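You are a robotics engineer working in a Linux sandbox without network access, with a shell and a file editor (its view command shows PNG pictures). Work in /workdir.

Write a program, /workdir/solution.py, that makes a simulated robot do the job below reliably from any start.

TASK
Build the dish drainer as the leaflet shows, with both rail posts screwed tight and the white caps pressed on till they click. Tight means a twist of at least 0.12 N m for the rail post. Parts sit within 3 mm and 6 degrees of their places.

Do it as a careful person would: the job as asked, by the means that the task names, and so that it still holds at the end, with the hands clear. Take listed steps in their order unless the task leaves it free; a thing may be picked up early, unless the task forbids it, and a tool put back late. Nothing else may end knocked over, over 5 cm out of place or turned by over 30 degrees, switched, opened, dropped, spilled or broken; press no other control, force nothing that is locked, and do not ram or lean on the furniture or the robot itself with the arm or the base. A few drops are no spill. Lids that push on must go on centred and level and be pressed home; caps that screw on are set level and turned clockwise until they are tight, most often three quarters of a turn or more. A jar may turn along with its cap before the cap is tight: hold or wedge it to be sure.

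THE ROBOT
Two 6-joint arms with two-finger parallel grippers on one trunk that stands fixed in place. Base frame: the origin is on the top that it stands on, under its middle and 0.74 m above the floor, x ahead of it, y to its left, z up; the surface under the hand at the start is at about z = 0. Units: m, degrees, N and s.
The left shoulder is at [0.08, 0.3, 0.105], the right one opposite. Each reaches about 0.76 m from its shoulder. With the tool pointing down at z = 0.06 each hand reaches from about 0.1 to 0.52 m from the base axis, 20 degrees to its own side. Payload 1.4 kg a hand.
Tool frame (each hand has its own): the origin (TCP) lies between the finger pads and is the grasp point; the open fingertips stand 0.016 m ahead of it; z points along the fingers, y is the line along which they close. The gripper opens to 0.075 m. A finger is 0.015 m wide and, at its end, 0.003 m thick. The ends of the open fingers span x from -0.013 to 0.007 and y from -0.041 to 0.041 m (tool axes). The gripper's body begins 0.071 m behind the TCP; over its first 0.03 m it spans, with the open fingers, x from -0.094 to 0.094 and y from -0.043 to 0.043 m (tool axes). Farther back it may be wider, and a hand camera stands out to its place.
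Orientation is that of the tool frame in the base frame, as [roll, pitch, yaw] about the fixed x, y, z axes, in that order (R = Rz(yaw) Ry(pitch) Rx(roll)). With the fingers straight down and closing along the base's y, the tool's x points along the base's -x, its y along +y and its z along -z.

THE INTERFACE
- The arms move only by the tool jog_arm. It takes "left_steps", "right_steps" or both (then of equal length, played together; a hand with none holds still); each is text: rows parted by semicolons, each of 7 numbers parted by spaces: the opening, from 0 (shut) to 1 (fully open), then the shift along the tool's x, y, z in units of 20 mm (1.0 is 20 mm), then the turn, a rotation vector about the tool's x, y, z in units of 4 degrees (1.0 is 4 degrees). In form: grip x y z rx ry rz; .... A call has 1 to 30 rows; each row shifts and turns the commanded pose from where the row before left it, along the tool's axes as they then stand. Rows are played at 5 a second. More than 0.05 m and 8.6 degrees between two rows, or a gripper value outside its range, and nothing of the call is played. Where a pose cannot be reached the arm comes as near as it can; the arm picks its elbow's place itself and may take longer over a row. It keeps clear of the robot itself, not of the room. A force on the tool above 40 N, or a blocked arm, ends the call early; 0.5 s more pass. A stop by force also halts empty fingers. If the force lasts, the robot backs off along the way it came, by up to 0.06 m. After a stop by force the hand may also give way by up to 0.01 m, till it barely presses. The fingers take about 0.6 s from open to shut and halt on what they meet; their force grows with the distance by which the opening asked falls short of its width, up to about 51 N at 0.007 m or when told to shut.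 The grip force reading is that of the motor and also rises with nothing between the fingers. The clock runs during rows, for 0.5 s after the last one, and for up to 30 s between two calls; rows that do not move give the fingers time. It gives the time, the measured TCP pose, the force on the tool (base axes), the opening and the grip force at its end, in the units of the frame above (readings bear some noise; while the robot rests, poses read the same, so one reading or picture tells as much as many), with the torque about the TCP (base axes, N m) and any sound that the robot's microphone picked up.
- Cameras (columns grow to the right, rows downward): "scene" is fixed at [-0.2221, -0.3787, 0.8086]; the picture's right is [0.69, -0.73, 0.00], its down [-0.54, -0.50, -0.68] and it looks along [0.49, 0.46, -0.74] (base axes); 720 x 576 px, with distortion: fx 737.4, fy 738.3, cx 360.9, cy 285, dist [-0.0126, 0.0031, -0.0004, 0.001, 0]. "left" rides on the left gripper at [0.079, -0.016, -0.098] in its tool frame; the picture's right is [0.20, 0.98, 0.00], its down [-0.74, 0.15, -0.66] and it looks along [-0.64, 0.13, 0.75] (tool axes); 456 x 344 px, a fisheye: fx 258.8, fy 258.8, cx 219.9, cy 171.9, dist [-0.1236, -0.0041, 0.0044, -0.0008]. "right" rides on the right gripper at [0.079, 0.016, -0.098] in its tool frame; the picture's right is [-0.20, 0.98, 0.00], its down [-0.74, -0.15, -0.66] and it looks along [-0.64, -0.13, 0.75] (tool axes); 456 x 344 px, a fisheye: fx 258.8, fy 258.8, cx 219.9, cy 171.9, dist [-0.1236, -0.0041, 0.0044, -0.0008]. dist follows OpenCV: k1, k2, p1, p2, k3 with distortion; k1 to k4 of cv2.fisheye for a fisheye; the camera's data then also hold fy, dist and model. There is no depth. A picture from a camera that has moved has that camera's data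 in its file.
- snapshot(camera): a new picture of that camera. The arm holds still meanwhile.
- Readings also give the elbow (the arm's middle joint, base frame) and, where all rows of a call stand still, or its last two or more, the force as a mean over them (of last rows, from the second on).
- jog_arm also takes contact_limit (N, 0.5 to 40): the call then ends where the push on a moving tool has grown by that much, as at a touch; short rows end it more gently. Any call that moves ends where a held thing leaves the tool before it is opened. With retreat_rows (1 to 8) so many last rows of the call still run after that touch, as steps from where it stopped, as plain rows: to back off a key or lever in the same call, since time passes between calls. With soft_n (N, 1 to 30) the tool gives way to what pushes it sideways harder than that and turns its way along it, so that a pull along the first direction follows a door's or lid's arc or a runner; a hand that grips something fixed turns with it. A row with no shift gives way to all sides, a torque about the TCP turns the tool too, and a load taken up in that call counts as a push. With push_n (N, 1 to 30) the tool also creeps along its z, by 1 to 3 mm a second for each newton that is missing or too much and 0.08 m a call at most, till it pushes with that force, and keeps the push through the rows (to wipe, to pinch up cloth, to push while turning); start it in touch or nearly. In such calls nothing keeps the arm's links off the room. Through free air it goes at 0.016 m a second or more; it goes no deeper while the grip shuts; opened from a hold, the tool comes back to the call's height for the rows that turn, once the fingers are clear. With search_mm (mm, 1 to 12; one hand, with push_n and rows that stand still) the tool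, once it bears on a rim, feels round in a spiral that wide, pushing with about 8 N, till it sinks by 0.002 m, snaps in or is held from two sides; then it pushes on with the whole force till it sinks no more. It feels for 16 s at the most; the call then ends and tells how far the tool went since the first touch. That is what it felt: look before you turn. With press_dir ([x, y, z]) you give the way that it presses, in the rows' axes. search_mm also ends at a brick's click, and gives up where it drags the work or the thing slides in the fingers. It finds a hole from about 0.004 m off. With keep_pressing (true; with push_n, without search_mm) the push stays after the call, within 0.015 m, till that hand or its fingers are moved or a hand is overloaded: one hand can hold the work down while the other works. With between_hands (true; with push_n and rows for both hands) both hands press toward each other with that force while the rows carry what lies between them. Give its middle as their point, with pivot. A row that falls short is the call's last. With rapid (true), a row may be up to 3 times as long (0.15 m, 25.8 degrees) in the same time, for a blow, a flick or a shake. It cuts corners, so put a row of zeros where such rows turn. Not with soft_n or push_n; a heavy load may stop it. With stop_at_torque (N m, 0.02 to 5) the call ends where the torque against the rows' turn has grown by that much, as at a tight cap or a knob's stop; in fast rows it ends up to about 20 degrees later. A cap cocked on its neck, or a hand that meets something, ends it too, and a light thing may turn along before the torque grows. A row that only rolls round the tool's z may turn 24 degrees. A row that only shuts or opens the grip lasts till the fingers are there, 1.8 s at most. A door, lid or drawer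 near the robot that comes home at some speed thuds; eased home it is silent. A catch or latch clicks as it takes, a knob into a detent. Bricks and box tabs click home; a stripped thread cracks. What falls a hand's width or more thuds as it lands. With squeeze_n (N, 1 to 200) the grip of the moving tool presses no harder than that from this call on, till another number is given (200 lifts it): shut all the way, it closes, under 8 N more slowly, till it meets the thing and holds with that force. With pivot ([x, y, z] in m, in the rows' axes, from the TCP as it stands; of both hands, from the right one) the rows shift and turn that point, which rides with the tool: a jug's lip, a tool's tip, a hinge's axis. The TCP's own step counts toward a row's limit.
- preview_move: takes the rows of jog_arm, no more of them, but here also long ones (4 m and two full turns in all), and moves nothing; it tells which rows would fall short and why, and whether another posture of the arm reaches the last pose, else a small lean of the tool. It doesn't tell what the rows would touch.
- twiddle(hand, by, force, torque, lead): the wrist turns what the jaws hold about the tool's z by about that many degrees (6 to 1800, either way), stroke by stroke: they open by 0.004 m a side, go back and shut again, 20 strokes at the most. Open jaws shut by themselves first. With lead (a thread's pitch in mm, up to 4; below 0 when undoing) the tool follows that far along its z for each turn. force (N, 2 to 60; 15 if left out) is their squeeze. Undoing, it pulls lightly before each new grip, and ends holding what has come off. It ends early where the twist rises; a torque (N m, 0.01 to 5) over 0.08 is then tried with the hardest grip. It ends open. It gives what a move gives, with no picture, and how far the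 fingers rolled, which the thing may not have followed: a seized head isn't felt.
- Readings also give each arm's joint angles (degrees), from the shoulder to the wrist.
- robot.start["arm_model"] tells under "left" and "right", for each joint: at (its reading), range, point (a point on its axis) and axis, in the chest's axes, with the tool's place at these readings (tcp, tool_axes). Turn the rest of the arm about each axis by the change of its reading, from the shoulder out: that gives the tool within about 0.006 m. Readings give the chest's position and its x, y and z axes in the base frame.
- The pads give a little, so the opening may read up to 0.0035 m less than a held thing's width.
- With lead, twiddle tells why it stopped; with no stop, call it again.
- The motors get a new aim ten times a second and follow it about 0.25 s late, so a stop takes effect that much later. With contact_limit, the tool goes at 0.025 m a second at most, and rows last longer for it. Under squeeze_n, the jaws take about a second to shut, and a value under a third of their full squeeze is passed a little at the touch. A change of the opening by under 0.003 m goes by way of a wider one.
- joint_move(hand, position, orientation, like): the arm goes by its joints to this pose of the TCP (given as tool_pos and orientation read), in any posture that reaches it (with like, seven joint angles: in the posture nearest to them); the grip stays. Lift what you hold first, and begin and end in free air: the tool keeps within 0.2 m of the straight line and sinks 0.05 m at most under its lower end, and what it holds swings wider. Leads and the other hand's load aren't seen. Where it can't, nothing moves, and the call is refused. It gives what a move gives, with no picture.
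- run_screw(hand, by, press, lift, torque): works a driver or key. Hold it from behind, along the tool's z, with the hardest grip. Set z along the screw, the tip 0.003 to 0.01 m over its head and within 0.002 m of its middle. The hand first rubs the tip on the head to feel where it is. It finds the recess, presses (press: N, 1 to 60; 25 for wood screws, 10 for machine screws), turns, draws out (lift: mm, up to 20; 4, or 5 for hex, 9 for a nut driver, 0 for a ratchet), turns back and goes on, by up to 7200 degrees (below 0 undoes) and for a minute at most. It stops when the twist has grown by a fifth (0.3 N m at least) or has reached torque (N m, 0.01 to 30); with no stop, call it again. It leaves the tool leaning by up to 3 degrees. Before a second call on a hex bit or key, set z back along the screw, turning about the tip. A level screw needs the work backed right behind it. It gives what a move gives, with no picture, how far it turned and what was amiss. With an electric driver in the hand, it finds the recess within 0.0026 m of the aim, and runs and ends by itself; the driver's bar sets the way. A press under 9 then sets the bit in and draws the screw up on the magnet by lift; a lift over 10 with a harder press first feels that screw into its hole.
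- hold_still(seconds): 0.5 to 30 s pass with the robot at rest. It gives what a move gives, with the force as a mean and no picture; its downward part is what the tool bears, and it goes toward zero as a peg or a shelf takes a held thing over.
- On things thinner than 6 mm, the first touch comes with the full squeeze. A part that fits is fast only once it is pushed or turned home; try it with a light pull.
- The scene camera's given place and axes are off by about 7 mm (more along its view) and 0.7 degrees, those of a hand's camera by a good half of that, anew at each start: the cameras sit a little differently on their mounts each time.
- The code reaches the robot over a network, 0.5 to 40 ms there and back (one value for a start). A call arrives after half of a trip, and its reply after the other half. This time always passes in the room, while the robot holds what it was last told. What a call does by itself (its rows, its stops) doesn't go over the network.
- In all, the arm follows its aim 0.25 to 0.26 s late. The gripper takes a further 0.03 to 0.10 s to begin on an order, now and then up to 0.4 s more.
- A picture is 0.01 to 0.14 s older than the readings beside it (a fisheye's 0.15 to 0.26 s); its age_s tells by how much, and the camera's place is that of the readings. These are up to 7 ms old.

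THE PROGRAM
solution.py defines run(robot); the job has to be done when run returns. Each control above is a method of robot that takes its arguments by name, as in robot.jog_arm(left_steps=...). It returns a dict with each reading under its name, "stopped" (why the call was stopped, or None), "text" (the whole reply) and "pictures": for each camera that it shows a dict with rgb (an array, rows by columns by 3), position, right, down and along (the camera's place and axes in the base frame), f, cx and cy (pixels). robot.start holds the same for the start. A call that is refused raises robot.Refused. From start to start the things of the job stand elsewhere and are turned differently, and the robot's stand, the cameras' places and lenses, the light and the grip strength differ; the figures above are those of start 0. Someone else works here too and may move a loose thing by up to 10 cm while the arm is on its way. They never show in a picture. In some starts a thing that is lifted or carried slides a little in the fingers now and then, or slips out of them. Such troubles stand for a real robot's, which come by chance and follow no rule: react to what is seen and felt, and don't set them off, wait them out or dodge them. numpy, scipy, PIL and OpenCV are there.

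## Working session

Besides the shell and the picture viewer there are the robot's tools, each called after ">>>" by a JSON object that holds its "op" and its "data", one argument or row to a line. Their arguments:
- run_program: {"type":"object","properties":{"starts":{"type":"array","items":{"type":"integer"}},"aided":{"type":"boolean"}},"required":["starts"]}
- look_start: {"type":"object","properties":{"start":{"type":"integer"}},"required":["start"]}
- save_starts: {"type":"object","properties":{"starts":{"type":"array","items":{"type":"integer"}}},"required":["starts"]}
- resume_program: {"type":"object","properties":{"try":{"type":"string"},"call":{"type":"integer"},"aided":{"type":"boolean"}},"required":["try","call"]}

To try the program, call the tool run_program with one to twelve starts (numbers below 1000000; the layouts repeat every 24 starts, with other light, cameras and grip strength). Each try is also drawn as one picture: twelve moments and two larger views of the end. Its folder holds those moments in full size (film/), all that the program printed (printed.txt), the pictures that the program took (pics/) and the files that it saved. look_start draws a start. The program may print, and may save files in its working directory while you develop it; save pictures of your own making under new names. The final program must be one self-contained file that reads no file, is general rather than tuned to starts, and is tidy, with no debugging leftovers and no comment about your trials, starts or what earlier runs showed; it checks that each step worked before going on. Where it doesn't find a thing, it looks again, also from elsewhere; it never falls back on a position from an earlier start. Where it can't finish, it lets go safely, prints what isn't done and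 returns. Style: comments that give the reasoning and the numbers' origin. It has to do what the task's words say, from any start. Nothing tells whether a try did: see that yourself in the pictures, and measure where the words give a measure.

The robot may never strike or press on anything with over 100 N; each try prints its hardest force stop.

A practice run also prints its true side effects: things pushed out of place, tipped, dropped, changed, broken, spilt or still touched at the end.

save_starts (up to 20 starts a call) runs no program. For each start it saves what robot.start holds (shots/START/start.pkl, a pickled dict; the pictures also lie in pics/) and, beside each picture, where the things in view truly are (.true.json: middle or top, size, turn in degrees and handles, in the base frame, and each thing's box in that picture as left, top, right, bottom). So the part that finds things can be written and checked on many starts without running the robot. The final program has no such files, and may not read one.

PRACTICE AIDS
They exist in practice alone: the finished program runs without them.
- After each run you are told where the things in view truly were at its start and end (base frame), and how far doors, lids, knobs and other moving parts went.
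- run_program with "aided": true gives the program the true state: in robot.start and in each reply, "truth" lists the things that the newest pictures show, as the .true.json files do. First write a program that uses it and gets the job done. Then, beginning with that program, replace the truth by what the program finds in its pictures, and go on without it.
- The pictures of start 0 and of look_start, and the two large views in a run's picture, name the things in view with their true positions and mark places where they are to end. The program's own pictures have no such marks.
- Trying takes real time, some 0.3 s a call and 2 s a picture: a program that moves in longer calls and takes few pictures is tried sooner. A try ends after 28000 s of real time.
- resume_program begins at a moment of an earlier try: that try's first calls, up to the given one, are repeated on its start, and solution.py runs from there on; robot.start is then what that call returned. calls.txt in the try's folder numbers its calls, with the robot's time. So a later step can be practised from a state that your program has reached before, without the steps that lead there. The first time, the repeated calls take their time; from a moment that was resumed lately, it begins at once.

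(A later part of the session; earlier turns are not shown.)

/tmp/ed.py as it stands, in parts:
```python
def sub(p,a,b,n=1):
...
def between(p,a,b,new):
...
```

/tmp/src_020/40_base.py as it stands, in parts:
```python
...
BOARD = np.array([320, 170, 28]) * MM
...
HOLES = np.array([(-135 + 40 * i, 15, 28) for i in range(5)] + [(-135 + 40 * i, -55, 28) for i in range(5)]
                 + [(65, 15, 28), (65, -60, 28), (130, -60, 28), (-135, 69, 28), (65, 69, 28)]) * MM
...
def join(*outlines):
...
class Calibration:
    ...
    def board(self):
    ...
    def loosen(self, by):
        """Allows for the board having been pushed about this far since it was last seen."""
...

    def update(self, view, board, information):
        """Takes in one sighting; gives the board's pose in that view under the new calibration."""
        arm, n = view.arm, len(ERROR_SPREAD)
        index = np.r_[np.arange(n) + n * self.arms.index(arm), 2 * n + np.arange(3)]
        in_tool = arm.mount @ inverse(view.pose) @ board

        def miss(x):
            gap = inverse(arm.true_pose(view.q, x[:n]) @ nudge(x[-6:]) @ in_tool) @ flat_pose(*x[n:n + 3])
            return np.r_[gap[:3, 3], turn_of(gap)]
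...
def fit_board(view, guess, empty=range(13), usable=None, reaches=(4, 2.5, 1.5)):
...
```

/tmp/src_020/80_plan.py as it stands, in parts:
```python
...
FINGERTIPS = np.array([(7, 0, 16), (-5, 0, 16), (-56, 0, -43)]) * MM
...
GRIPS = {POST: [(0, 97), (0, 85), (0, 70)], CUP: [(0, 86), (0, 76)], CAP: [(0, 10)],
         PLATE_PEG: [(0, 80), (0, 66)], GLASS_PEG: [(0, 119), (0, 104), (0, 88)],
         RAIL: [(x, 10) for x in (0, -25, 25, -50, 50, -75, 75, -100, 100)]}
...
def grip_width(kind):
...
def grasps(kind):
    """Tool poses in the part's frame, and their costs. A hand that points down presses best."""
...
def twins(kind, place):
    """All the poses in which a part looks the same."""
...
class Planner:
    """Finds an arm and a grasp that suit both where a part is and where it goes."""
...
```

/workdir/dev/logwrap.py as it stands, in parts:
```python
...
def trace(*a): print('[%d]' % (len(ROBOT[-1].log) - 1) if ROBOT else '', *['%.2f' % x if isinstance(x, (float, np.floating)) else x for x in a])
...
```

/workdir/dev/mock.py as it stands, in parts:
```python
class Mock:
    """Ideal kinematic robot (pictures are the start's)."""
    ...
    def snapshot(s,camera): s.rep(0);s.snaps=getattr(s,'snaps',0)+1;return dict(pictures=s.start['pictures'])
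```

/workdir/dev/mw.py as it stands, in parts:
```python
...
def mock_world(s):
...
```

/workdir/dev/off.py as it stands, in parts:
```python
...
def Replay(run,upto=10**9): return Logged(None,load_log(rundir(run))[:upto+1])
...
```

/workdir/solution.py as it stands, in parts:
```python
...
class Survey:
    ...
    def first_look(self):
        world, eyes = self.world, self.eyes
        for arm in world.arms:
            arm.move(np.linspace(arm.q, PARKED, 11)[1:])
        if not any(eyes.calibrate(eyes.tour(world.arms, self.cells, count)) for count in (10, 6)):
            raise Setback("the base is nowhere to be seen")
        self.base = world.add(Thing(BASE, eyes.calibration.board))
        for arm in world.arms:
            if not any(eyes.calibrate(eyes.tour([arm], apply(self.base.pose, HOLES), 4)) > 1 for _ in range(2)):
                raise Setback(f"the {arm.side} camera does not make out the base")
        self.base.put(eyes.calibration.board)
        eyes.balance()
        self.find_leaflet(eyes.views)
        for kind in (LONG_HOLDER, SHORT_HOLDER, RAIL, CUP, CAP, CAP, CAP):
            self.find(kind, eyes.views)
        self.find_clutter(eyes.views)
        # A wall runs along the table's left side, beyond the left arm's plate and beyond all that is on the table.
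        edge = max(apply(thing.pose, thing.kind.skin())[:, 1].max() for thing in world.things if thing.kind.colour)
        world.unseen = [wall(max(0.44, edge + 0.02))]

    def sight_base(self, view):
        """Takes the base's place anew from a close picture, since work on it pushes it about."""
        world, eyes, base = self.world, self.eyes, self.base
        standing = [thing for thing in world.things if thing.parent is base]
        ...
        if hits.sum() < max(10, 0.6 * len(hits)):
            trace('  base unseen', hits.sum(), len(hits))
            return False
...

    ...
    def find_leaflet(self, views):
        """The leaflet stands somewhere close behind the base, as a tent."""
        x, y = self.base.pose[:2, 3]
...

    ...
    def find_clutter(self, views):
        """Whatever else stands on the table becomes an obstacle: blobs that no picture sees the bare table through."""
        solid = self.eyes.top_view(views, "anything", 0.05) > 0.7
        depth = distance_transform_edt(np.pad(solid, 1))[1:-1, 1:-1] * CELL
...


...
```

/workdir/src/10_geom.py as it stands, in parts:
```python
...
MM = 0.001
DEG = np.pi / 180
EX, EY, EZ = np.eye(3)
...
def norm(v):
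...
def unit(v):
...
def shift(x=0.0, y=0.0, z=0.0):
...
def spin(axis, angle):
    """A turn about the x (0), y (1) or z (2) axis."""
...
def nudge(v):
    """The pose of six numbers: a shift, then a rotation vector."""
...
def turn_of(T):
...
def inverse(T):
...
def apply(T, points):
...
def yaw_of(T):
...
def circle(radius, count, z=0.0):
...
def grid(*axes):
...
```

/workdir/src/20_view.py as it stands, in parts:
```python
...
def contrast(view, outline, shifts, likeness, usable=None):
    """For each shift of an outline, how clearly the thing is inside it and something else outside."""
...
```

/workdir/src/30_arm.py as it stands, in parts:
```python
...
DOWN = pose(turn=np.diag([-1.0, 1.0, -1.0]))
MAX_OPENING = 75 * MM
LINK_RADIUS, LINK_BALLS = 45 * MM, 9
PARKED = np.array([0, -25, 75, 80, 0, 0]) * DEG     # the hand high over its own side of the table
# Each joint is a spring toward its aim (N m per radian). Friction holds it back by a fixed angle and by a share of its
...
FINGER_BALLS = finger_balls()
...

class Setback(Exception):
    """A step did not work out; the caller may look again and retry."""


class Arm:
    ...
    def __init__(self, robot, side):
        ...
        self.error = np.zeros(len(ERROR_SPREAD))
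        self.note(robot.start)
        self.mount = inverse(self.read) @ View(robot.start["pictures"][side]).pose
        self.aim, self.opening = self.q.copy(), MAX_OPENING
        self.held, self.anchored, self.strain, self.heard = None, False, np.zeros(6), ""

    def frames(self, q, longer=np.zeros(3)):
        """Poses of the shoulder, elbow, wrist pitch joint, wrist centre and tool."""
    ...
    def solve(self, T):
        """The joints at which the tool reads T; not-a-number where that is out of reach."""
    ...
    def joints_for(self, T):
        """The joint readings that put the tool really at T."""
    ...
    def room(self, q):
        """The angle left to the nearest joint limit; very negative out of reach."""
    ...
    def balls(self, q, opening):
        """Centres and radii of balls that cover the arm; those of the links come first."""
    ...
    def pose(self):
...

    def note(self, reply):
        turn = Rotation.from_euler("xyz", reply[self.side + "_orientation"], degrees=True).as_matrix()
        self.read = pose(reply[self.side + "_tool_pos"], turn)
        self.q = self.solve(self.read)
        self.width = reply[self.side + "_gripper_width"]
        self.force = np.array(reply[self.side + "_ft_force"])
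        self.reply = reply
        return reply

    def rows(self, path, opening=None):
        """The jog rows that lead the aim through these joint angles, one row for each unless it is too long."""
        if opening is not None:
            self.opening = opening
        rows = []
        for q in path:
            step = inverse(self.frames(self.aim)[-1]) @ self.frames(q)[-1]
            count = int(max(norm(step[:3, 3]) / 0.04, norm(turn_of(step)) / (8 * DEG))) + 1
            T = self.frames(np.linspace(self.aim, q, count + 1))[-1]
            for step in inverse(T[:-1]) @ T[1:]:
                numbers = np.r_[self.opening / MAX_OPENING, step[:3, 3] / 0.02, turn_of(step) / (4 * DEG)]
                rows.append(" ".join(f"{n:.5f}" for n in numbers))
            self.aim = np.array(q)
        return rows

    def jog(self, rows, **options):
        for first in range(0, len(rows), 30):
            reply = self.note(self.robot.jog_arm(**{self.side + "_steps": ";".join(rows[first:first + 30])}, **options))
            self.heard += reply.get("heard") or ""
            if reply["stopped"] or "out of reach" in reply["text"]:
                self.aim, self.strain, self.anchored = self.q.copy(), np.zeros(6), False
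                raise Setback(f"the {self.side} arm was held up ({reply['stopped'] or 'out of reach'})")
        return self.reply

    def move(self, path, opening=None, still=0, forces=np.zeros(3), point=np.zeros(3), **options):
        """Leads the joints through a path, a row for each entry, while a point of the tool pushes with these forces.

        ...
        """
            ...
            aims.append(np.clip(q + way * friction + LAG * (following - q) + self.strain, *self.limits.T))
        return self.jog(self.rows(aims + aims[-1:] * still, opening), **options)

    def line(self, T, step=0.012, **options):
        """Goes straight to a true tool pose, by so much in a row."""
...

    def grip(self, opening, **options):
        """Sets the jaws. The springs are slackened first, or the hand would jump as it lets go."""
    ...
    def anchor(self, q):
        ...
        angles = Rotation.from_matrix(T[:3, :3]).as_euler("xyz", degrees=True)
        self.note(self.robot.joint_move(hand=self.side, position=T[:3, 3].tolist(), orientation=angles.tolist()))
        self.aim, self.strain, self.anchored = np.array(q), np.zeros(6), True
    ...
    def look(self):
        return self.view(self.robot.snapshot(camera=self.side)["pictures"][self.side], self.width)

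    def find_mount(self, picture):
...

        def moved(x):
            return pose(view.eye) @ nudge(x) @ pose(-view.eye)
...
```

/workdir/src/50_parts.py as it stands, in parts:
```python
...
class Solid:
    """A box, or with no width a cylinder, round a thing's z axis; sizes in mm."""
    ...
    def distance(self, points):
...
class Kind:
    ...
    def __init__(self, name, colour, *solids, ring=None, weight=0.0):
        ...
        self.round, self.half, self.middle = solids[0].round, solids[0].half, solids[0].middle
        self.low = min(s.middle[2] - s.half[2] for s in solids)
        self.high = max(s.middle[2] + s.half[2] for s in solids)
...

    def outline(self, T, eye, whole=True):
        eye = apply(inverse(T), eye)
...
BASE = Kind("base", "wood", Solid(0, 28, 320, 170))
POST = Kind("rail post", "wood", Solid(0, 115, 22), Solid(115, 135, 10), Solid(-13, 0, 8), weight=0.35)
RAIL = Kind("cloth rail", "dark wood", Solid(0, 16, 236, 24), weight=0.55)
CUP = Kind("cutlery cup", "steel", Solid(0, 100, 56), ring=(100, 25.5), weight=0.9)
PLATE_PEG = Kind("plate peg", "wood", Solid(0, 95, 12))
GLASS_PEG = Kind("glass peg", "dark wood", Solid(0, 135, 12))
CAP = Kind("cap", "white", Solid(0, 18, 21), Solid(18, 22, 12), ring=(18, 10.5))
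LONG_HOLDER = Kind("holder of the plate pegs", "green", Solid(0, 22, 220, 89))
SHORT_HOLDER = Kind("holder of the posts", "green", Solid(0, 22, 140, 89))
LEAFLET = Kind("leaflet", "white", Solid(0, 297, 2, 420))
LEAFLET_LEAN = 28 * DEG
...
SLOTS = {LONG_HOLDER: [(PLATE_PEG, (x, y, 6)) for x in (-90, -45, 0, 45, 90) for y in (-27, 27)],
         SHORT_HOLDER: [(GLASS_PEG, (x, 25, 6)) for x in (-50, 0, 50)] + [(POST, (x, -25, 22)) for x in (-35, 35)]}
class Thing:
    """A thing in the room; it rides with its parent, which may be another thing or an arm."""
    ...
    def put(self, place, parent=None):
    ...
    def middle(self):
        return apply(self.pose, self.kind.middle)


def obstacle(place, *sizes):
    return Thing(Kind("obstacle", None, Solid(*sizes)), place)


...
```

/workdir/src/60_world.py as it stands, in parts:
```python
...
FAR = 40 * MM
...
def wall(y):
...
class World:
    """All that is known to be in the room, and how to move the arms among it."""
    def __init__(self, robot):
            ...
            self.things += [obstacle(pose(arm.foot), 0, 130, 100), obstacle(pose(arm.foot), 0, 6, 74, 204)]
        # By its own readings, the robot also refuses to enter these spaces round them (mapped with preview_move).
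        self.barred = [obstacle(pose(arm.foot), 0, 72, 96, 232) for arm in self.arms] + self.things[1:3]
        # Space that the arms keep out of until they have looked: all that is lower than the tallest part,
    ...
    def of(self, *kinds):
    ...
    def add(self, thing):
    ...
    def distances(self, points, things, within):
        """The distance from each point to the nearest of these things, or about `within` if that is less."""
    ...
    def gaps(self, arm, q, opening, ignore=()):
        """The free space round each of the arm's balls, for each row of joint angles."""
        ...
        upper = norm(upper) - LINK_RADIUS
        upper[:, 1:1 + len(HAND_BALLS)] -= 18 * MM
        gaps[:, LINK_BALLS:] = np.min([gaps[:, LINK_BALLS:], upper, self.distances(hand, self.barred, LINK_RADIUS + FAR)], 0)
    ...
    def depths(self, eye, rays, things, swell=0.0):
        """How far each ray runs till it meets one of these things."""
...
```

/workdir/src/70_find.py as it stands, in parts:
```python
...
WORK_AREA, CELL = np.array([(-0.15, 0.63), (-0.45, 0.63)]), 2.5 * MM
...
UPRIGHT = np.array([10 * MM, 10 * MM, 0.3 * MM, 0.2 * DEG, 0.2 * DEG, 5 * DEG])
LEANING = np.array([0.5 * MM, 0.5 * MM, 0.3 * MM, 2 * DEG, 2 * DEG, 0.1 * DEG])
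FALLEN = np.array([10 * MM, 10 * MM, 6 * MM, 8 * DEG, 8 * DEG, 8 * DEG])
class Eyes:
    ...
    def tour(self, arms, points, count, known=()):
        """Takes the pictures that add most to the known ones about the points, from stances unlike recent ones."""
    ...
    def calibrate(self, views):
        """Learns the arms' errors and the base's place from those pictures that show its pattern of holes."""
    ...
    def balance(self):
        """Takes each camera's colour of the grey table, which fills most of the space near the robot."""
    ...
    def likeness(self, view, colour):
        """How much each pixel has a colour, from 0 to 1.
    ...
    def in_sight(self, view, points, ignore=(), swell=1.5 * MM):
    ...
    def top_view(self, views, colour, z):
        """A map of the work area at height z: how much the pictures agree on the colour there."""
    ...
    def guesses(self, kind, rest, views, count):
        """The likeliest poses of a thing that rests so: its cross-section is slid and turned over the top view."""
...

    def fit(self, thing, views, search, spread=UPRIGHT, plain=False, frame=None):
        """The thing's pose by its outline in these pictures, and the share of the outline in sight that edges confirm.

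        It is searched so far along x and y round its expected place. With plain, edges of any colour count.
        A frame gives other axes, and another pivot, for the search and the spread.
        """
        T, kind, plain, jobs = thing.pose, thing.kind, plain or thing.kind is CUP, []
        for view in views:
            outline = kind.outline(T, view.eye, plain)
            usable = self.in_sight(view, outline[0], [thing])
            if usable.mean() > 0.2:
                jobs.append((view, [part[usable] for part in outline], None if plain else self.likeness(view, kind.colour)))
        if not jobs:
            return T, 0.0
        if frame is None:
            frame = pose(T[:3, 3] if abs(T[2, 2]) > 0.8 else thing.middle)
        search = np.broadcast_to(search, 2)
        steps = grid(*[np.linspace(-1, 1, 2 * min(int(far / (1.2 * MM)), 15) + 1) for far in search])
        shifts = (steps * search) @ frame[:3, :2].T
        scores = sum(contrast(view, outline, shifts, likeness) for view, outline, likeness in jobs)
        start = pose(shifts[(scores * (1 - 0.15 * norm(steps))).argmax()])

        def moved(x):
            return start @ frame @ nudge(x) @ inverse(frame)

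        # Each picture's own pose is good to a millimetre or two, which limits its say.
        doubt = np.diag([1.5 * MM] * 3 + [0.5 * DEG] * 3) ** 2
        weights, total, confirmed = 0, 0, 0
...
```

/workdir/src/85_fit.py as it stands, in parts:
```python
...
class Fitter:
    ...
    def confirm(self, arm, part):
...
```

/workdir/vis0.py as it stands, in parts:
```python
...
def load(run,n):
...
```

```bash
cd /workdir && cat > /tmp/a.py <<'E'
exec(open('/workdir/dev/off.py').read())
R=pickle.load(open('/tmp/prev.pkl','rb'))
c=np.array([r[0] for r in R]);rad=R[0][1];ok=np.array(['every row' in r[2] or 'another posture' in r[2] for r in R]);sure=np.array(['every row' in r[2] or 'no clear' in r[2] for r in R])
nf=2*len(FINGER_BALLS)
def d(solid,sl): return (solid.distance(c[:,sl])-rad[sl]).min(1)
F=slice(-nf,None);B=slice(LINK_BALLS,-nf)
r=Replay('021_start0');w=World(r);w.unseen=[];w.barred=w.barred[2:];w.things=w.things[1:3]
g=np.array([w.gaps(w.arms[int(x[3][1]<0)],x[4][None],0.04).min() for x in R])
big=Solid(-50,72,96,232)
sel=(g>0.008)&(d(big,B)>0.008)&(d(big,F)<0.02)&sure
print(sel.sum(),ok[sel].mean())
res=[]
for L in range(50,110,4):
  for W in range(180,240,4):
    for H in (40,50,60,67,72):
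      x=d(Solid(-50,H,L,W),F)[sel]*1000;o=ok[sel];ms=np.arange(-4,26,.5);e=[((x>m)!=o).sum() for m in ms];res.append((min(e),L,W,H,ms[np.argmin(e)]))
res.sort();print(res[:12])
x=d(Solid(-50,60,72,200),F)[sel]*1000;o=ok[sel];k=np.argsort(x)
bi=(Solid(-50,60,72,200).distance(c[:,F])-rad[F]).argmin(1)[sel];cc=c[:,F][sel]
for i in k:
    if 6<x[i]<20: print('%.1f'%x[i],int(o[i]),np.round(cc[i,bi[i]]*1000),np.round(FINGER_BALLS[bi[i]%len(FINGER_BALLS)]*1000))
E
python3 /tmp/a.py
```

```text
55 0.5818181818181818
[(np.int64(1), 50, 220, 60, np.float64(8.0)), (np.int64(1), 58, 228, 67, np.float64(2.5)), (np.int64(2), 50, 200, 50, np.float64(19.5)), (np.int64(2), 50, 212, 67, np.float64(9.5)), (np.int64(2), 50, 216, 60, np.float64(8.5)), (np.int64(2), 50, 216, 67, np.float64(7.5)), (np.int64(2), 50, 220, 67, np.float64(6.5)), (np.int64(2), 50, 224, 60, np.float64(7.0)), (np.int64(2), 50, 228, 67, np.float64(2.0)), (np.int64(2), 54, 204, 50, np.float64(17.5)), (np.int64(2), 54, 208, 50, np.float64(15.5)), (np.int64(2), 54, 216, 60, np.float64(9.5))]
6.2 0 [-42. 106.  64.] [-13.   3. -10.   3.]
7.2 0 [ -14. -111.   73.] [ -3.  10. -43.  10.]
7.5 0 [ -38. -109.   65.] [-22.   3. -10.   3.]
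8.1 0 [-48. 109.  63.] [-25.   7. -30.   7.]
8.1 0 [ 20. 111.  74.] [ -3.  10. -43.  10.]
8.3 0 [  39. -111.   59.] [-9.  3. -2.  3.]
8.6 1 [47. 94.  8.] [ 5.  2. 13.  2.]
8.6 1 [ 42. 116.  68.] [ -3.  10. -43.  10.]
8.8 0 [ 18. 113.  68.] [  0.   7. -30.   7.]
9.6 0 [  6. 114.  68.] [  0.   7. -30.   7.]
10.0 0 [ 19. 118.  70.] [ -3.  10. -43.  10.]
11.7 1 [  9. 107.  72.] [ 5.  2. 13.  2.]
13.0 1 [39. 94. 75.] [-15.   3.  -2.   3.]
13.0 0 [ 46. 113.  59.] [  4.   3. -10.   3.]
13.2 1 [52. 88.  7.] [ 5.  2. 13.  2.]
13.6 0 [-37. 116.  19.] [ 5.  2. 13.  2.]
13.8 1 [ 49. 110.  22.] [ 5.  2. 13.  2.]
13.8 0 [  43. -120.   72.] [-32.  10. -43.  10.]
15.2 0 [  -7. -118.   72.] [  0.   7. -30.   7.]
15.3 0 [ -25. -118.   49.] [ 5.  2. 13.  2.]
15.4 1 [  35. -122.   65.] [  0.   7. -30.   7.]
15.9 1 [  54. -100.   60.] [-8.  2.  6.  2.]
18.3 1 [  20. -123.   60.] [  2.   5. -19.   5.]
18.4 1 [  40. -126.   72.] [ -3.  10. -43.  10.]
18.9 1 [ 12. 111.  78.] [ 5.  2. 13.  2.]
19.6 1 [  55. -122.   75.] [-44.  13. -58.  13.]
19.9 1 [64. 95. 71.] [ -3.  10. -43.  10.]
```

```bash
cd /workdir && cat > /tmp/a.py <<'E'
exec(open('/workdir/dev/off.py').read());exec(open('/workdir/dev/mw.py').read())
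def why(s,kind,idx,play):
    w,base=mock_world(s);pl=Planner(w);part=w.of(kind)[idx];holds,lk=grasps(kind)
    for arm in w.arms:
        T=(twins(kind,part.pose)[:,None]@holds).reshape(-1,4,4);low=np.maximum(8*MM-apply(T,FINGERTIPS)[...,2].min(1),0);T=shift(z=low)@T
        q=arm.joints_for(T);ok=(arm.room(q)>2.5*DEG)&(low<.016)&(T[:,2,2]<0);q=q[ok];T=T[ok]
        if not len(q): continue
        for label,barred in(('barred',w.barred),('free',[])):
            keep=w.barred;w.barred=barred
            g=w.gaps(arm,q,grip_width(kind)+play);g[:,:-2*len(FINGER_BALLS)]-=.006;w.barred=keep
            for k in np.argsort(-g.min(1))[:2]:
                b=g[k].argmin();print(s,play,arm.side,label,'gap %.1f'%(g[k].min()*1000),'ball',b,arm.balls(q[k],grip_width(kind)+play)[0][b]*1000,'q',q[k]/DEG)
for play in(.019,.009):
    why(11,RAIL,0,play);why(13,CAP,1,play)
print(Mock(0).arm['left'].foot)
E
python3 /tmp/a.py
```

```text
11 0.019 left barred gap -3.1 ball 73 [108.2  186.62  33.84] q [-73.54  20.38 124.41  72.05  10.04 -13.1 ]
11 0.019 left barred gap -4.7 ball 9 [114.91 212.59 165.45] q [-72.41  12.24 128.51  68.08   8.69 -15.35]
11 0.019 left free gap 0.1 ball 9 [114.91 191.74 166.43] q [-73.54  20.38 124.41  72.05  10.04 -13.1 ]
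11 0.019 left free gap -4.7 ball 9 [114.91 212.59 165.45] q [-72.41  12.24 128.51  68.08   8.69 -15.35]
11 0.019 right barred gap -7.7 ball 48 [104.5  188.03  71.27] q [ 79.34  23.53 112.55  -5.59   8.15   6.9 ]
11 0.019 right barred gap -9.1 ball 49 [104.5  186.16  63.37] q [ 79.88  26.7  102.4    9.34   6.75   7.56]
11 0.019 right free gap 9.4 ball 31 [109.   193.26  11.9 ] q [ 79.88  26.7  102.4    9.34   6.75   7.56]
11 0.019 right free gap 9.4 ball 31 [109.   218.26  11.9 ] q [80.45 31.6  94.78 12.02  6.38  7.13]
13 0.019 left barred gap -11.2 ball 8 [ -24.31 -237.8   216.3 ] q [-98.9   43.17  68.02  51.72  19.89  47.88]
13 0.019 left barred gap -11.3 ball 8 [ -30.48 -245.12  210.24] q [-99.42  46.62  61.65  59.42  23.08  60.89]
13 0.019 left free gap 6.0 ball 61 [  16.35 -217.08   11.35] q [-81.05  51.06  64.29  62.9  -29.95  93.52]
13 0.019 left free gap 5.2 ball 63 [  23.66 -215.52   13.73] q [-79.03  52.41  66.15  60.64 -37.99  91.3 ]
13 0.019 right barred gap -3.8 ball 31 [  13.18 -218.25   11.98] q [132.4  -19.49 145.35  59.02  -3.49  35.45]
13 0.019 right barred gap -6.7 ball 9 [   6.49 -213.05  166.66] q [144.14  14.94 131.86  68.75 -14.42  19.21]
13 0.019 right free gap 5.5 ball 30 [  17.01 -216.94   11.35] q [154.96  -0.16 141.94  62.96 -17.53  33.17]
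13 0.019 right free gap 2.9 ball 9 [  51.74 -213.8   161.46] q [145.53  -5.22 141.4   62.24 -12.24  32.48]
11 0.009 left barred gap 0.1 ball 9 [114.91 191.74 166.43] q [-73.54  20.38 124.41  72.05  10.04 -13.1 ]
11 0.009 left barred gap -4.7 ball 9 [114.91 212.59 165.45] q [-72.41  12.24 128.51  68.08   8.69 -15.35]
11 0.009 left free gap 0.1 ball 9 [114.91 191.74 166.43] q [-73.54  20.38 124.41  72.05  10.04 -13.1 ]
11 0.009 left free gap -4.7 ball 9 [114.91 212.59 165.45] q [-72.41  12.24 128.51  68.08   8.69 -15.35]
11 0.009 right barred gap -5.5 ball 48 [109.5  188.03  71.27] q [ 79.34  23.53 112.55  -5.59   8.15   6.9 ]
11 0.009 right barred gap -5.5 ball 48 [109.5  195.33  71.63] q [ 79.88  26.7  102.4    9.34   6.75   7.56]
11 0.009 right free gap 4.5 ball 31 [114.   193.26  11.9 ] q [ 79.88  26.7  102.4    9.34   6.75   7.56]
11 0.009 right free gap 4.5 ball 62 [152.   218.26  11.9 ] q [80.45 31.6  94.78 12.02  6.38  7.13]
13 0.009 left barred gap -11.3 ball 8 [ -30.48 -245.12  210.24] q [-99.42  46.62  61.65  59.42  23.08  60.89]
13 0.009 left barred gap -11.9 ball 43 [  35.14 -191.26   54.93] q [-98.9   43.17  68.02  51.72  19.89  47.88]
13 0.009 left free gap 4.5 ball 61 [  14.55 -212.35   11.29] q [-79.03  52.41  66.15  60.64 -37.99  91.3 ]
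13 0.009 left free gap 4.5 ball 30 [   3.87 -179.46   11.29] q [-79.49  42.77  83.94  42.95 -36.77 106.93]
13 0.009 right barred gap -4.8 ball 31 [  14.22 -213.36   11.98] q [132.4  -19.49 145.35  59.02  -3.49  35.45]
13 0.009 right barred gap -6.7 ball 9 [   6.49 -213.05  166.66] q [144.14  14.94 131.86  68.75 -14.42  19.21]
13 0.009 right free gap 4.5 ball 30 [  15.97 -212.05   11.35] q [154.96  -0.16 141.94  62.96 -17.53  33.17]
13 0.009 right free gap 3.5 ball 30 [  20.13 -210.54   11.29] q [164.92   4.74 143.62  62.88 -22.84  32.62]
[0.06 0.3  0.  ]
```

```bash
cd /workdir && grep -h -A22 "^\[[0-9]*\] cap " runs/022_start19/out.txt | cut -c1-150 | head -48; grep -h -A16 "cutlery cup [lr]" runs/022_start19/out.txt | cut -c1-150 | head -20;  grep -h -A18 "cloth rail [lr]" runs/020_start1/out.txt | cut -c1-150 | head -20
```

```text
[46] cutlery cup right pitch 18.00 cost 0.95 [ 188.28 -147.79   49.99] to [381.38  -6.82  60.  ] t 102.10
[48]   part 0.82 [ 190.52 -145.95   49.94] [0.01 0.07]
[48]   moved [ 2.25  1.92 -0.05]
[49]   tips 76.41 [1.5 1.3 2.2]
[49]   at [-0.91  0.15  0.77]
[50]   gripped 55.00 60.20
[52]     end [-2.43 -0.34 15.87] [5.89 0.07] [-5.09  0.08  0.5 ]
[52]   offer side -1 (-4, 0) 0.02
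[53]   base 198 200 8.00 [ 0.19 -0.76] -0.05
[53]   held 0.79 [ 1.7  -0.72 -0.35] [-0.    0.06 -0.62]
[54]     end [-0.58  0.38  0.44] [5.9  0.04] [-2.26  0.1   0.5 ]
[55]     end [10.22  1.2  -8.79] [ 4.2  -0.02] [-6.14  0.48  0.1 ]
[56]     end [ 12.34  -0.96 -15.59] [-2.37  0.27] [3.19 0.21 1.8 ]
[58]     end [-5.84 -0.19 12.21] [5.82 0.25] [-5.82  1.17  1.3 ]
[58]   offer side -1 (-7, 0) 0.01
[59]   base 198 200 2.68 [ 1.02 -0.18] -0.24
[59]   held 0.37 [ 2.3   1.69 -0.2 ] [ 0.   -0.21 -0.76]
[201] cloth rail left pitch 34.00 cost 3.64 [191.25 256.38   8.01] to [431.08 230.18 151.  ] t 461.10
[204]   part 0.83 [193.44 253.16   8.07] [-0.    0.05]
[204]   moved [ 1.88 -3.29  0.09]
[205]   floor 1.84 [-0.86  1.64  1.84] [-2.7  4.6  8.2]
[206]   at [ 6.59 -2.02  4.07]
[207]   gripped 22.70 52.80
[209]     end [ 0.04 -2.26 19.33] [-10.37   0.16] [ 4.4  -1.44  2.2 ]
[209]   offer side 1 (-4, 0) 0.02
[210]   base 63 63 4.52 [0.25 0.33] -0.04
[210]   held 0.85 [ 1.31 -0.22 -0.29] [-0.   -0.31  0.16]
[211]     end [-5.19 -1.71 -0.61] [-8.94 -0.01] [ 4.85 -2.17  4.3 ]
[212]     end [ 3.24 -1.28 -1.06] [-9.8  -0.25] [-6.33 -0.22 -2.7 ]
[213]     end [  1.56  -1.49 -17.04] [ 1.54 -0.53] [ 6.83 -1.12  2.3 ]
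[214]   pressed 10.00 [ 1.17 -2.12 -1.07] [1.08 0.2 ] [5.1 0.2 8.9] None
[215]   eased [ 1.9  -1.78  0.32] [0.83 0.1 ] [ 1.3 -0.3  0.4]
[217]   base 65 66 0.96 [0.41 0.34] -0.28
[217]   seated 0.70 [0.04 0.01 0.27] [ 0.03 -0.3 ]
real 719 cpu 17
```

```bash
cd /workdir && grep -h -A17 "^\[[0-9]*\] cap " runs/020_start*/out.txt | cut -c1-150 | head -40; grep -h -A15 "plate peg [lr]" runs/022_start*/out.txt | cut -c1-150 | head -34
```

```text
[183] cap left pitch 18.00 cost 2.92 [177.12  97.84   8.98] to [355.86 107.61 142.  ] t 325.50
[186]   part 0.77 [174.87  97.21   8.99] [0.01 0.01]
[186]   moved [-2.25 -0.63  0.01]
[187]   floor -0.06 [ 0.03 -0.04 -0.06] [-0.1  2.9 11.8]
[188]   at [-0.32  0.4   0.1 ]
[189]   gripped 20.00 58.10
[191]     end [-4.38 -0.96 10.22] [-11.76  -0.26] [-0.89 -1.23  1.2 ]
[191]   offer side -1 (-4, 0) 0.01
[192]   base 32 33 10.03 [-0.02  1.19] 0.04
[192]   held 0.68 [ 2.02  0.42 -0.11] [-0.    0.03 -2.1 ]
[193]     end [-0.94 -0.09  1.22] [-13.4   -0.01] [3.62 0.18 4.6 ]
[194]     end [ 9.58 -0.74 -1.8 ] [-13.51   0.16] [-4.44 -1.14 -1.7 ]
[195]     end [ 3.58 -0.36 -9.83] [-0.91 -0.11] [-0.12 -0.77  5.4 ]
[196]   pressed 19.34 [ 2.98 -1.5  -1.66] [-0.32 -0.13] [-2.5 -0.5 22. ] None
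[197]   eased [ 4.03 -2.46  2.55] [-0.62  0.36] [-3.   1.7  2.2]
[199]   base 42 48 1.21 [ 0.71 -0.58] -0.04
[199]   seated 0.31 [-0.2  -0.2   7.16] [-0.07 -0.11]
[199] cap left pitch 34.00 cost 4.03 [56.23 89.89  8.99] to [281.55 109.3  142.  ] t 349.40
[202]   part 0.74 [54.13 88.07  9.01] [0.01 0.01]
[202]   moved [-2.09 -1.82  0.03]
[203]   floor 0.35 [0.25 0.36 0.35] [ 1.6  4.3 11. ]
[204]   at [1.66 0.33 0.94]
[205]   gripped 19.80 57.80
[207]     end [-3.95 -0.32 12.83] [-11.88   0.13] [-0.26  0.58  1.2 ]
[207]   offer side 1 (-4, 0) 0.01
[208]   base 43 46 3.71 [0.41 0.3 ] 0.09
[208]   held 0.67 [0.01 2.41 0.03] [-0.   -0.   -1.39]
[209]     end [-0.33  0.24 -4.62] [-12.55   0.08] [-2.11 -1.41  1.5 ]
[210]     end [10.25  0.79 -8.85] [-13.23   0.01] [-3.36  0.84  4.9 ]
[211]     end [ -1.64   0.55 -13.58] [0.83 0.17] [-2.98 -0.31  5.9 ]
[212]   pressed 11.92 [ 1.23 -1.86 -3.72] [-0.37 -0.08] [-0.4  0.1 15.1] None
[213]   eased [ 1.85 -3.03 -1.41] [-0.47  0.44] [-1.7  1.5 -1.4]
[215]   base 52 54 2.93 [-0.59 -0.93] -0.20
[215]   seated 0.69 [-0.08 -0.02  0.11] [0.01 0.04]
[215] cap left pitch 18.00 cost 3.43 [ 99.41 175.64   8.99] to [280.19  43.79 142.  ] t 376.10
[218]   part 0.60 [ 98.64 175.12   8.99] [-0.  0.]
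[218]   moved [-0.77 -0.51  0.  ]
Traceback (most recent call last):
  File "solution.py", line 1702, in fill
    if not fitter.take(part, arm, place, hold):
[49] plate peg left pitch 18.00 cost 0.94 [212.17 363.99  53.6 ] to [394.31  81.47  57.5 ] t 114.50
[51]   holder 0.76 [0.69 2.76 0.06]
[51]   part 0.92 [213.46 366.68  53.64] [-0.01  0.06]
[51]   moved [1.27 2.69 0.04]
[52]   tips 71.60 [ 2.4 -0.9  1.5]
[52]   at [ 1.19 -0.83  1.38]
[53]   gripped 10.60 54.10
[55]     end [-3.56  0.2  13.5 ] [11.82 -0.23] [ 0.52 -0.74  2.  ]
[55]   offer side -1 (-4, 0) 0.01
[56]   base 139 144 9.12 [-0.07  0.33] -0.02
[56]   held 0.83 [1.68 1.08 0.39] [-0.    0.15 -0.75]
[57]     end [-0.99  0.39 -1.62] [11.61 -0.08] [ 0.68 -0.46  3.8 ]
[58]     end [ 0.01 -1.29 -5.54] [12.21  0.02] [-7.47 -0.49  1.  ]
[59]     end [ -0.37  -0.05 -19.19] [-0.32 -0.16] [ 0.11 -0.57  1.4 ]
[59]   give 4.13 3.53  ('plate peg', 0.058, [[0.392, 0.105, 0.014]])
[62] F 1 -0.08 3.10 stretch 3.01 1.02 0.06  | pulled 9.87 -2.90 (0.067, [[0.392, 0.105, 0.014]])
--
[80] plate peg left pitch 18.00 cost 1.05 [256.93 357.99  53.65] to [394.37 122.23  57.5 ] t 165.50
[83]   holder 0.79 [-0.53  0.11  0.06]
[83]   part 0.79 [257.01 357.16  53.71] [-0.06  0.07]
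[83]   moved [ 0.06 -0.83  0.06]
[84]   tips 73.15 [0.9 1.2 1.8]
[84]   at [ 2.16 -0.46  2.69]
[85]   gripped 10.60 54.20
[87]     end [-3.27 -1.21 14.69] [11.89 -0.1 ] [-0.1   1.47  1.8 ]
[87]   offer side -1 (-4, 0) 0.01
[88]   base 142 144 5.27 [ 0.12 -0.44] -0.12
[88]   held 0.89 [0.86 1.35 0.31] [-0.    0.09 -0.86]
[89]     end [-0.48 -0.99 -0.59] [11.23 -0.11] [-0.14 -2.24  8.4 ]
[90]     end [ 4.47 -2.54 -0.1 ] [11.61  0.45] [-4.66 -2.28  5.5 ]
[91]     end [ 6.03  0.76 -2.46] [-0.3   0.04] [ 0.96 -0.55 12.5 ]
[93]     end [-7.14 -1.19 14.  ] [11.9   0.13] [-2.9  -2.53  1.8 ]
[93]   offer side -1 (-7, 0) 0.01
```

```bash
cd /workdir && rm -rf /tmp/src_022 && cp -r src /tmp/src_022 && cat > /tmp/e.py <<'E'
exec(open('/workdir/dev/ed.py').read())
# ---- arm
between('30_arm.py','    def note(self, reply):','    def jog(self','''    def note(self, reply):
        turn = Rotation.from_euler("xyz", reply[self.side + "_orientation"], degrees=True).as_matrix()
        self.read = pose(reply[self.side + "_tool_pos"], turn)
        self.q = self.solve(self.read)
        self.width = reply[self.side + "_gripper_width"]
        self.twist = reply[self.side + "_wrist_torque"][2]
        self.posture = reply[self.side + "_joint angles"]
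        self.heard += reply.get("heard") or ""
        self.force, self.reply = np.array(reply[self.side + "_ft_force"]), reply  # trace
        return reply

    def grips(self, kind):
        """Whether the shut jaws stand as far apart as such a thing is wide; the pads give by about 1.5 mm."""
        return abs(self.width + 1.5 * MM - kind.width) < 3 * MM

    def rows(self, path, opening=None):
        """The jog rows that lead the aim through these joint angles, one row for each unless it is too long."""
        if opening is not None:
            self.opening = opening
        rows = []
        for q in path:
            step = inverse(self.frames(self.aim)[-1]) @ self.frames(q)[-1]
            count = int(max(norm(step[:3, 3]) / 0.04, norm(turn_of(step)) / (8 * DEG))) + 1
            T = self.frames(np.linspace(self.aim, q, count + 1))[-1]
            rows += [row(step, self.opening) for step in inverse(T[:-1]) @ T[1:]]
            self.aim = np.array(q)
        return rows

    def allows(self, q, opening):
        """Asks the robot whether it would go to these joint angles, which it may refuse near its own body."""
        step = inverse(self.frames(self.aim)[-1]) @ self.frames(q)[-1]
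        return "no clear posture" not in self.robot.preview_move(**{self.side + "_steps": row(step, opening)})["text"]

''')
sub('30_arm.py','''            self.heard += reply.get("heard") or ""
            if reply["stopped"]''','''            if reply["stopped"]''')
sub('30_arm.py','''        self.note(robot.start)
        self.mount''','''        self.held, self.anchored, self.strain, self.heard = None, False, np.zeros(6), ""
        self.note(robot.start)
        self.mount''')
sub('30_arm.py','''MAX_OPENING
        self.held, self.anchored, self.strain, self.heard = None, False, np.zeros(6), ""
''','''MAX_OPENING
''')
sub('30_arm.py','''class Setback(''','''def row(step, opening):
    numbers = np.r_[min(opening / MAX_OPENING, 1), step[:3, 3] / 0.02, turn_of(step) / (4 * DEG)]
    return " ".join(f"{number:.5f}" for number in numbers)


class Setback(''')
sub('30_arm.py','''orientation=angles.tolist()))''','''orientation=angles.tolist(),
                                        like=self.posture))''')
sub('30_arm.py','''        return self.view(self.robot.snapshot(camera=self.side)["pictures"][self.side], self.width)''',
'''        reply = self.robot.snapshot(camera=self.side)
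        self.heard += reply.get("heard") or ""
        return self.view(reply["pictures"][self.side], self.width)''')
sub('30_arm.py','''        return self.reply

    def move''','''
    def move''')
sub('30_arm.py','return self.jog(','self.jog(',2)
between('30_arm.py','    def line(self','    def grip(self','')
# ---- calibration
sub('40_base.py','''    def update(self, view''','''    def replace(self, board):
        self.state[-3:] = np.r_[board[:2, 3], yaw_of(board)]
        self.loosen(0.02)

    def update(self, view''')
# ---- parts
sub('50_parts.py','''        self.low = min(''','''        self.width = 2 * self.half[1]
        self.low = min(''')
sub('50_parts.py','''    def outline(self, T, eye, whole''','''    def rests(self):
        """The ways it can come to rest on something level: upright or upside down if it is squat, or on its side."""
        side = shift(z=self.half[1]) @ spin(0, np.pi / 2) @ pose(-self.middle)
        if not self.round:
            return [pose()]
        return [pose(), side, shift(z=self.high) @ spin(0, np.pi)] if self.high < 2 * self.width else [side]

    def outline(self, T, eye, whole''')
sub('50_parts.py','''        return apply(self.pose, self.kind.middle)
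''','''        return apply(self.pose, self.kind.middle)

    @property
    def skin(self):
        return apply(self.pose, self.kind.skin())
''')
# ---- world
sub('60_world.py','''        # By its own readings, the robot also refuses to enter these spaces round them (mapped with preview_move).
        self.barred = [obstacle(pose(arm.foot), 0, 72, 96, 232)''','''        # By its own readings, the robot also refuses to enter at least these spaces (mapped with preview_move).
        self.barred = [obstacle(pose(arm.foot), 0, 66, 78, 218)''')
sub('60_world.py','-= 18 * MM','-= 12 * MM')
# ---- eyes
between('70_find.py','    def fit(self, thing','        def moved(x)','''    def fit(self, thing, views, search, spread=UPRIGHT, plain=False, frame=None):
        """The thing's pose by its outline in these pictures, and the share of the outline in sight that edges confirm.

        It is searched so far along x and y round its expected place. With plain, edges of any colour count.
        A frame gives other axes, and another pivot, for the search and the spread. Out of sight, the share is not a number.
        """
        T, kind, jobs = thing.pose, thing.kind, []
        for view in views:
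            # Colour is no help with steel, nor with wood in front of the wooden base.
            backed = np.isfinite(self.world.depths(view.eye, unit(thing.middle - view.eye), self.world.of(BASE)))
            colourless = plain or kind is CUP or (kind is not BASE and "wood" in kind.colour and backed)
            outline = kind.outline(T, view.eye, colourless)
            usable = self.in_sight(view, outline[0], [thing])
            if usable.mean() > 0.2:
                jobs.append((view, [part[usable] for part in outline], None if colourless else self.likeness(view, kind.colour)))
        if not jobs:
            return T, np.nan
        if frame is None:
            frame = pose(T[:3, 3] if abs(T[2, 2]) > 0.8 else thing.middle)
        search = np.broadcast_to(search, 2)
        pitch = max(1.2 * MM, np.sqrt(search.prod()) / 18)
        steps = grid(*[np.linspace(-1, 1, 2 * max(int(far / pitch), 1) + 1) for far in search])
        shifts = (steps * search) @ frame[:3, :2].T
        scores = sum(contrast(view, outline, shifts, likeness) for view, outline, likeness in jobs)
        start = pose(shifts[(scores * (1 - 0.15 * norm(steps))).argmax()])

''')
E
python3 /tmp/e.py
cat > src/75_survey.py <<'E'


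# ---------------------------------------------------------------- taking stock

# The share of a thing's outline that has to show for it to count as still there, and as newly found.
STILL_THERE, FOUND = 0.45, 0.65


class Survey:
    """Finds the things of the job and keeps track of them."""

    def __init__(self, world, eyes):
        self.world, self.eyes, self.base = world, eyes, None
        self.cells = grid(*[np.arange(low + 0.06, high, 0.04) for low, high in WORK_AREA], [0.0])
        self.cells[::2, 2] = CUP.high

    def first_look(self):
        world, eyes = self.world, self.eyes
        for arm in world.arms:
            arm.move(np.linspace(arm.q, PARKED, 11)[1:])
        if not any(eyes.calibrate(eyes.tour(self.cells, count)) for count in (10, 6)):
            raise Setback("the base is nowhere to be seen")
        self.base = self.base or world.add(Thing(BASE, eyes.calibration.board))
        for arm in world.arms:
            if not any(eyes.calibrate(eyes.tour(apply(self.base.pose, HOLES), 4, arm=arm)) > 1 for _ in range(2)):
                raise Setback(f"the {arm.side} camera does not make out the base")
        self.base.put(eyes.calibration.board)
        eyes.balance()
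        views = list(eyes.views)
        self.find_leaflet(views)
        missing = [kind for kind in (LONG_HOLDER, SHORT_HOLDER, RAIL, CUP, CAP, CAP, CAP) if not self.enter(kind, views)]
        if missing:
            views = eyes.tour(self.cells, 10)
            for kind in missing:
                self.enter(kind, views)
        for kind, count in ((POST, 2), (GLASS_PEG, 3), (PLATE_PEG, 10)):
            while len(world.of(kind)) < count and self.enter(kind, views, fallen=True):
                pass
        self.find_clutter(views)
        # A wall runs along the table's left side, beyond the left arm's plate and beyond all that is on the table.
        edge = max(thing.skin[:, 1].max() for thing in world.things if thing.kind.colour)
        world.unseen = [wall(max(0.44, edge + 0.02))]
        return True

    def find_leaflet(self, views):
        """The leaflet stands somewhere close behind the base, as a tent."""
        x, y = self.base.pose[:2, 3]
        leaflet = self.world.add(Thing(LEAFLET, shift(x + 0.14, y) @ spin(1, LEAFLET_LEAN)))
        for search in (0.1, 0.01):
            place, support = self.eyes.fit(leaflet, views, search)
            leaflet.put(place)
        trace('leaflet', place[:3, 3], yaw_of(place) / DEG, support)
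        self.world.add(obstacle(place @ shift(z=LEAFLET.high) @ spin(1, -2 * LEAFLET_LEAN), -297, -8, 2, 410))

    def find_clutter(self, views):
        """Whatever else stands on the table becomes an obstacle: blobs that no picture sees the bare table through."""
        solid = self.eyes.top_view(views, "anything", 0.05) > 0.7
        depth = distance_transform_edt(np.pad(solid, 1))[1:-1, 1:-1] * CELL
        known = [thing for thing in self.world.things if thing is not self.world.table]
        while depth.max() > 12 * MM:
            i, j = np.unravel_index(depth.argmax(), depth.shape)
            place, radius = shift(*(WORK_AREA[:, 0] + np.array([i, j]) * CELL)), min(depth[i, j], 0.04)
            cv2.circle(depth, (int(j), int(i)), int(1.7 * radius / CELL), 0.0, -1)
            if self.world.distances(place[:3, 3] + np.outer([0.01, 0.1], EZ), known, 0.05).min() > 0.04:
                self.world.add(obstacle(place, 0, 100, 2 * radius / MM + 6))

    def find(self, kind, views, fallen):
        """The likeliest place of a thing that is not yet in the world, and how much of its outline shows there."""
        rests, best = [pose()], (None, 0)
        if fallen:
            rests = [shift(z=level) @ rest for level in (0, BOARD[2] / 2, BOARD[2]) for rest in kind.rests()]
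        for rest in rests:
            for score, guess in self.eyes.guesses(kind, rest, views, 3 if fallen else 6):
                middle = pose(apply(guess, kind.middle))
                for turn in (0, np.pi)[:1 + (abs(rest[2, 2]) < 0.5)]:
                    thing = Thing(kind, middle @ spin(2, turn) @ inverse(middle) @ guess)
                    for search in (8 * MM, 2 * MM):
                        place, support = self.eyes.fit(thing, views, search, FALLEN if fallen else UPRIGHT)
                        thing.put(place)
                    if score > 0.14 and support > best[1] and self.world.distances(thing.skin, self.world.things, FAR).min() > -4 * MM:
                        trace('  guess', kind.name, score, support, thing.middle * 1000, place[:3, 2])
                        best = place, support
                if best[1] > 0.8:
                    break
        return best

    def enter(self, kind, views, fallen=False):
        """Adds a thing of this kind to the world if the pictures show another one; a holder with what stands in it."""
        world, eyes = self.world, self.eyes
        place, support = self.find(kind, views, fallen)
        if support < (STILL_THERE if kind in SLOTS else FOUND):
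            return False
        thing, trials = world.add(Thing(kind, place)), []
        if kind in SLOTS:
            for turn in (0, np.pi):
                thing.put(place @ spin(2, turn))
                parts = [Thing(site.kind, site.pose, thing) for site in slots(thing)]
                world.things += parts
                thing.put(eyes.fit(thing, views, 4 * MM)[0])
                trials.append((np.nan_to_num([eyes.fit(part, views, 2 * MM)[1] for part in parts]), parts, thing.pose))
                del world.things[-len(parts):]
                trace('  holder', thing.pose[:2, 3] * 1000, yaw_of(thing.pose) / DEG, trials[-1][0])
            supports, parts, place = max(trials, key=lambda trial: trial[0].sum())
            thing.put(place)
            world.things += [part for part, support in zip(parts, supports) if support > 0.3]
        return True

    def sight_base(self, view):
        """Takes the base's place anew from a close picture, since work on it pushes it about."""
        world, eyes, base = self.world, self.eyes, self.base
        standing = [thing for thing in world.things if thing.parent is base]
        empty = np.flatnonzero(world.distances(apply(base.pose, HOLES), standing, FAR) > 5 * MM)
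        fits = [fit_board(view, base.pose, empty, lambda points: eyes.in_sight(view, points, [base]), reaches)
                for reaches in ((4, 2.5, 1.5), (12, 8, 4, 2.5, 1.5))]
        place, information, hits = max(fits, key=lambda fit: fit[2].sum())
        if hits.sum() < max(10, 0.6 * len(hits)):
            trace('  base unseen', hits.sum(), len(hits))
            return 0 if len(hits) > 30 else np.nan
        eyes.calibration.update(view, place, information)
        trace('  base', hits.sum(), len(hits), eyes.calibration.surprise, (eyes.calibration.board - base.pose)[:2, 3] * 1000, yaw_of(inverse(base.pose) @ eyes.calibration.board) / DEG)
        base.put(eyes.calibration.board)
        return hits.mean()

    def sight(self, thing, views):
        """Takes a thing's place anew if it is about where it was; gives the share of its outline that shows there."""
        eyes, kind, holder = self.eyes, thing.kind, thing.parent
        if thing is self.base:
            return np.fmax.reduce([self.sight_base(view) for view in views])
        if holder:
            self.sight(holder, views)
        expected, upright = thing.pose, thing.pose[2, 2] > 0.995
        if not kind.round:
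            # The sides of a long thing look the same when it has been pushed along them.
            place, support = eyes.fit(thing, views, (kind.half[0], 10 * MM), frame=expected)
        else:
            place, support = eyes.fit(thing, views, 5 * MM if holder else 10 * MM)
        if holder and kind.round and support < FOUND:
            # A holder's holes are 2 mm wider than its pegs, which may lean in them by 7 degrees.
            fits = [(place, support)]
            for lean in np.r_[[np.zeros(3)], circle(6 * DEG, 8)]:
                thing.put(pose(expected[:3, 3]) @ nudge(np.r_[0, 0, 0, lean]) @ spin(2, yaw_of(expected)), holder)
                fits.append(eyes.fit(thing, views, 2 * MM, LEANING))
            place, support = max(fits, key=lambda fit: np.nan_to_num(fit[1]))
        trace('  sight', kind.name, support, apply(place, kind.middle) * 1000, (place - expected)[:2, 3] * 1000, place[:2, 2] / DEG)
        thing.put(place if support > STILL_THERE else expected, holder)
        return support

    def review(self):
        """Checks from above that the loose things are still where they were, as someone else works here too."""
        loose = [thing for thing in self.world.things if thing.kind.colour and not thing.parent and thing.kind is not LEAFLET]
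        views = self.eyes.tour(np.array([thing.middle for thing in loose]), 3)
        for thing in [thing for thing in loose if self.sight(thing, views) < STILL_THERE]:
            self.locate(thing)

    def tours(self, near):
        """Ever more pictures of the table, first close round a point and then of all of it."""
        views = []
        for radius, count in ((0.17, 4), (0.3, 5), (2, 10)):
            away = norm((self.cells - near)[:, :2])
            views = views + self.eyes.tour(self.cells[away < away.min() + radius], count, views)
            yield views

    def locate(self, thing, sites=()):
        """Looks for a thing that may have been moved, or, if sites are given, have fallen near or into one of them."""
        world, kind = self.world, thing.kind
        riders = [each for each in world.things if each.parent is thing]
        trace('locate', kind.name, thing.middle * 1000)
        for count, views in enumerate(self.tours(thing.middle)):
            for site in sites or [Thing(kind, thing.pose, thing.parent)]:
                thing.put(site.pose, site.parent)
                if self.sight(thing, views) > (FOUND + STILL_THERE) / 2:
                    return True
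            with world.without(thing, *riders):
                place, support = self.find(kind, views, kind in GRIPS and bool(count or sites or thing.pose[2, 2] < 0.9))
            if support > FOUND:
                if not kind.round:
                    place = max(place @ spin(2, np.array([0, np.pi])), key=lambda T: T[:3, 0] @ thing.pose[:3, 0])
                if thing is self.base:
                    self.eyes.calibration.replace(place)
                thing.put(place)
                return True
        trace('NOT FOUND')
        if kind in GRIPS:
            world.things.remove(thing)
        return False

    def search(self, kind):
        """Looks all over the table for another part of this kind."""
        if not any(self.enter(kind, views) or self.enter(kind, views, fallen=True) for views in self.tours(self.base.middle)):
            raise Setback(f"no {kind.name} is to be seen")
E
```

```text
(no output)
```

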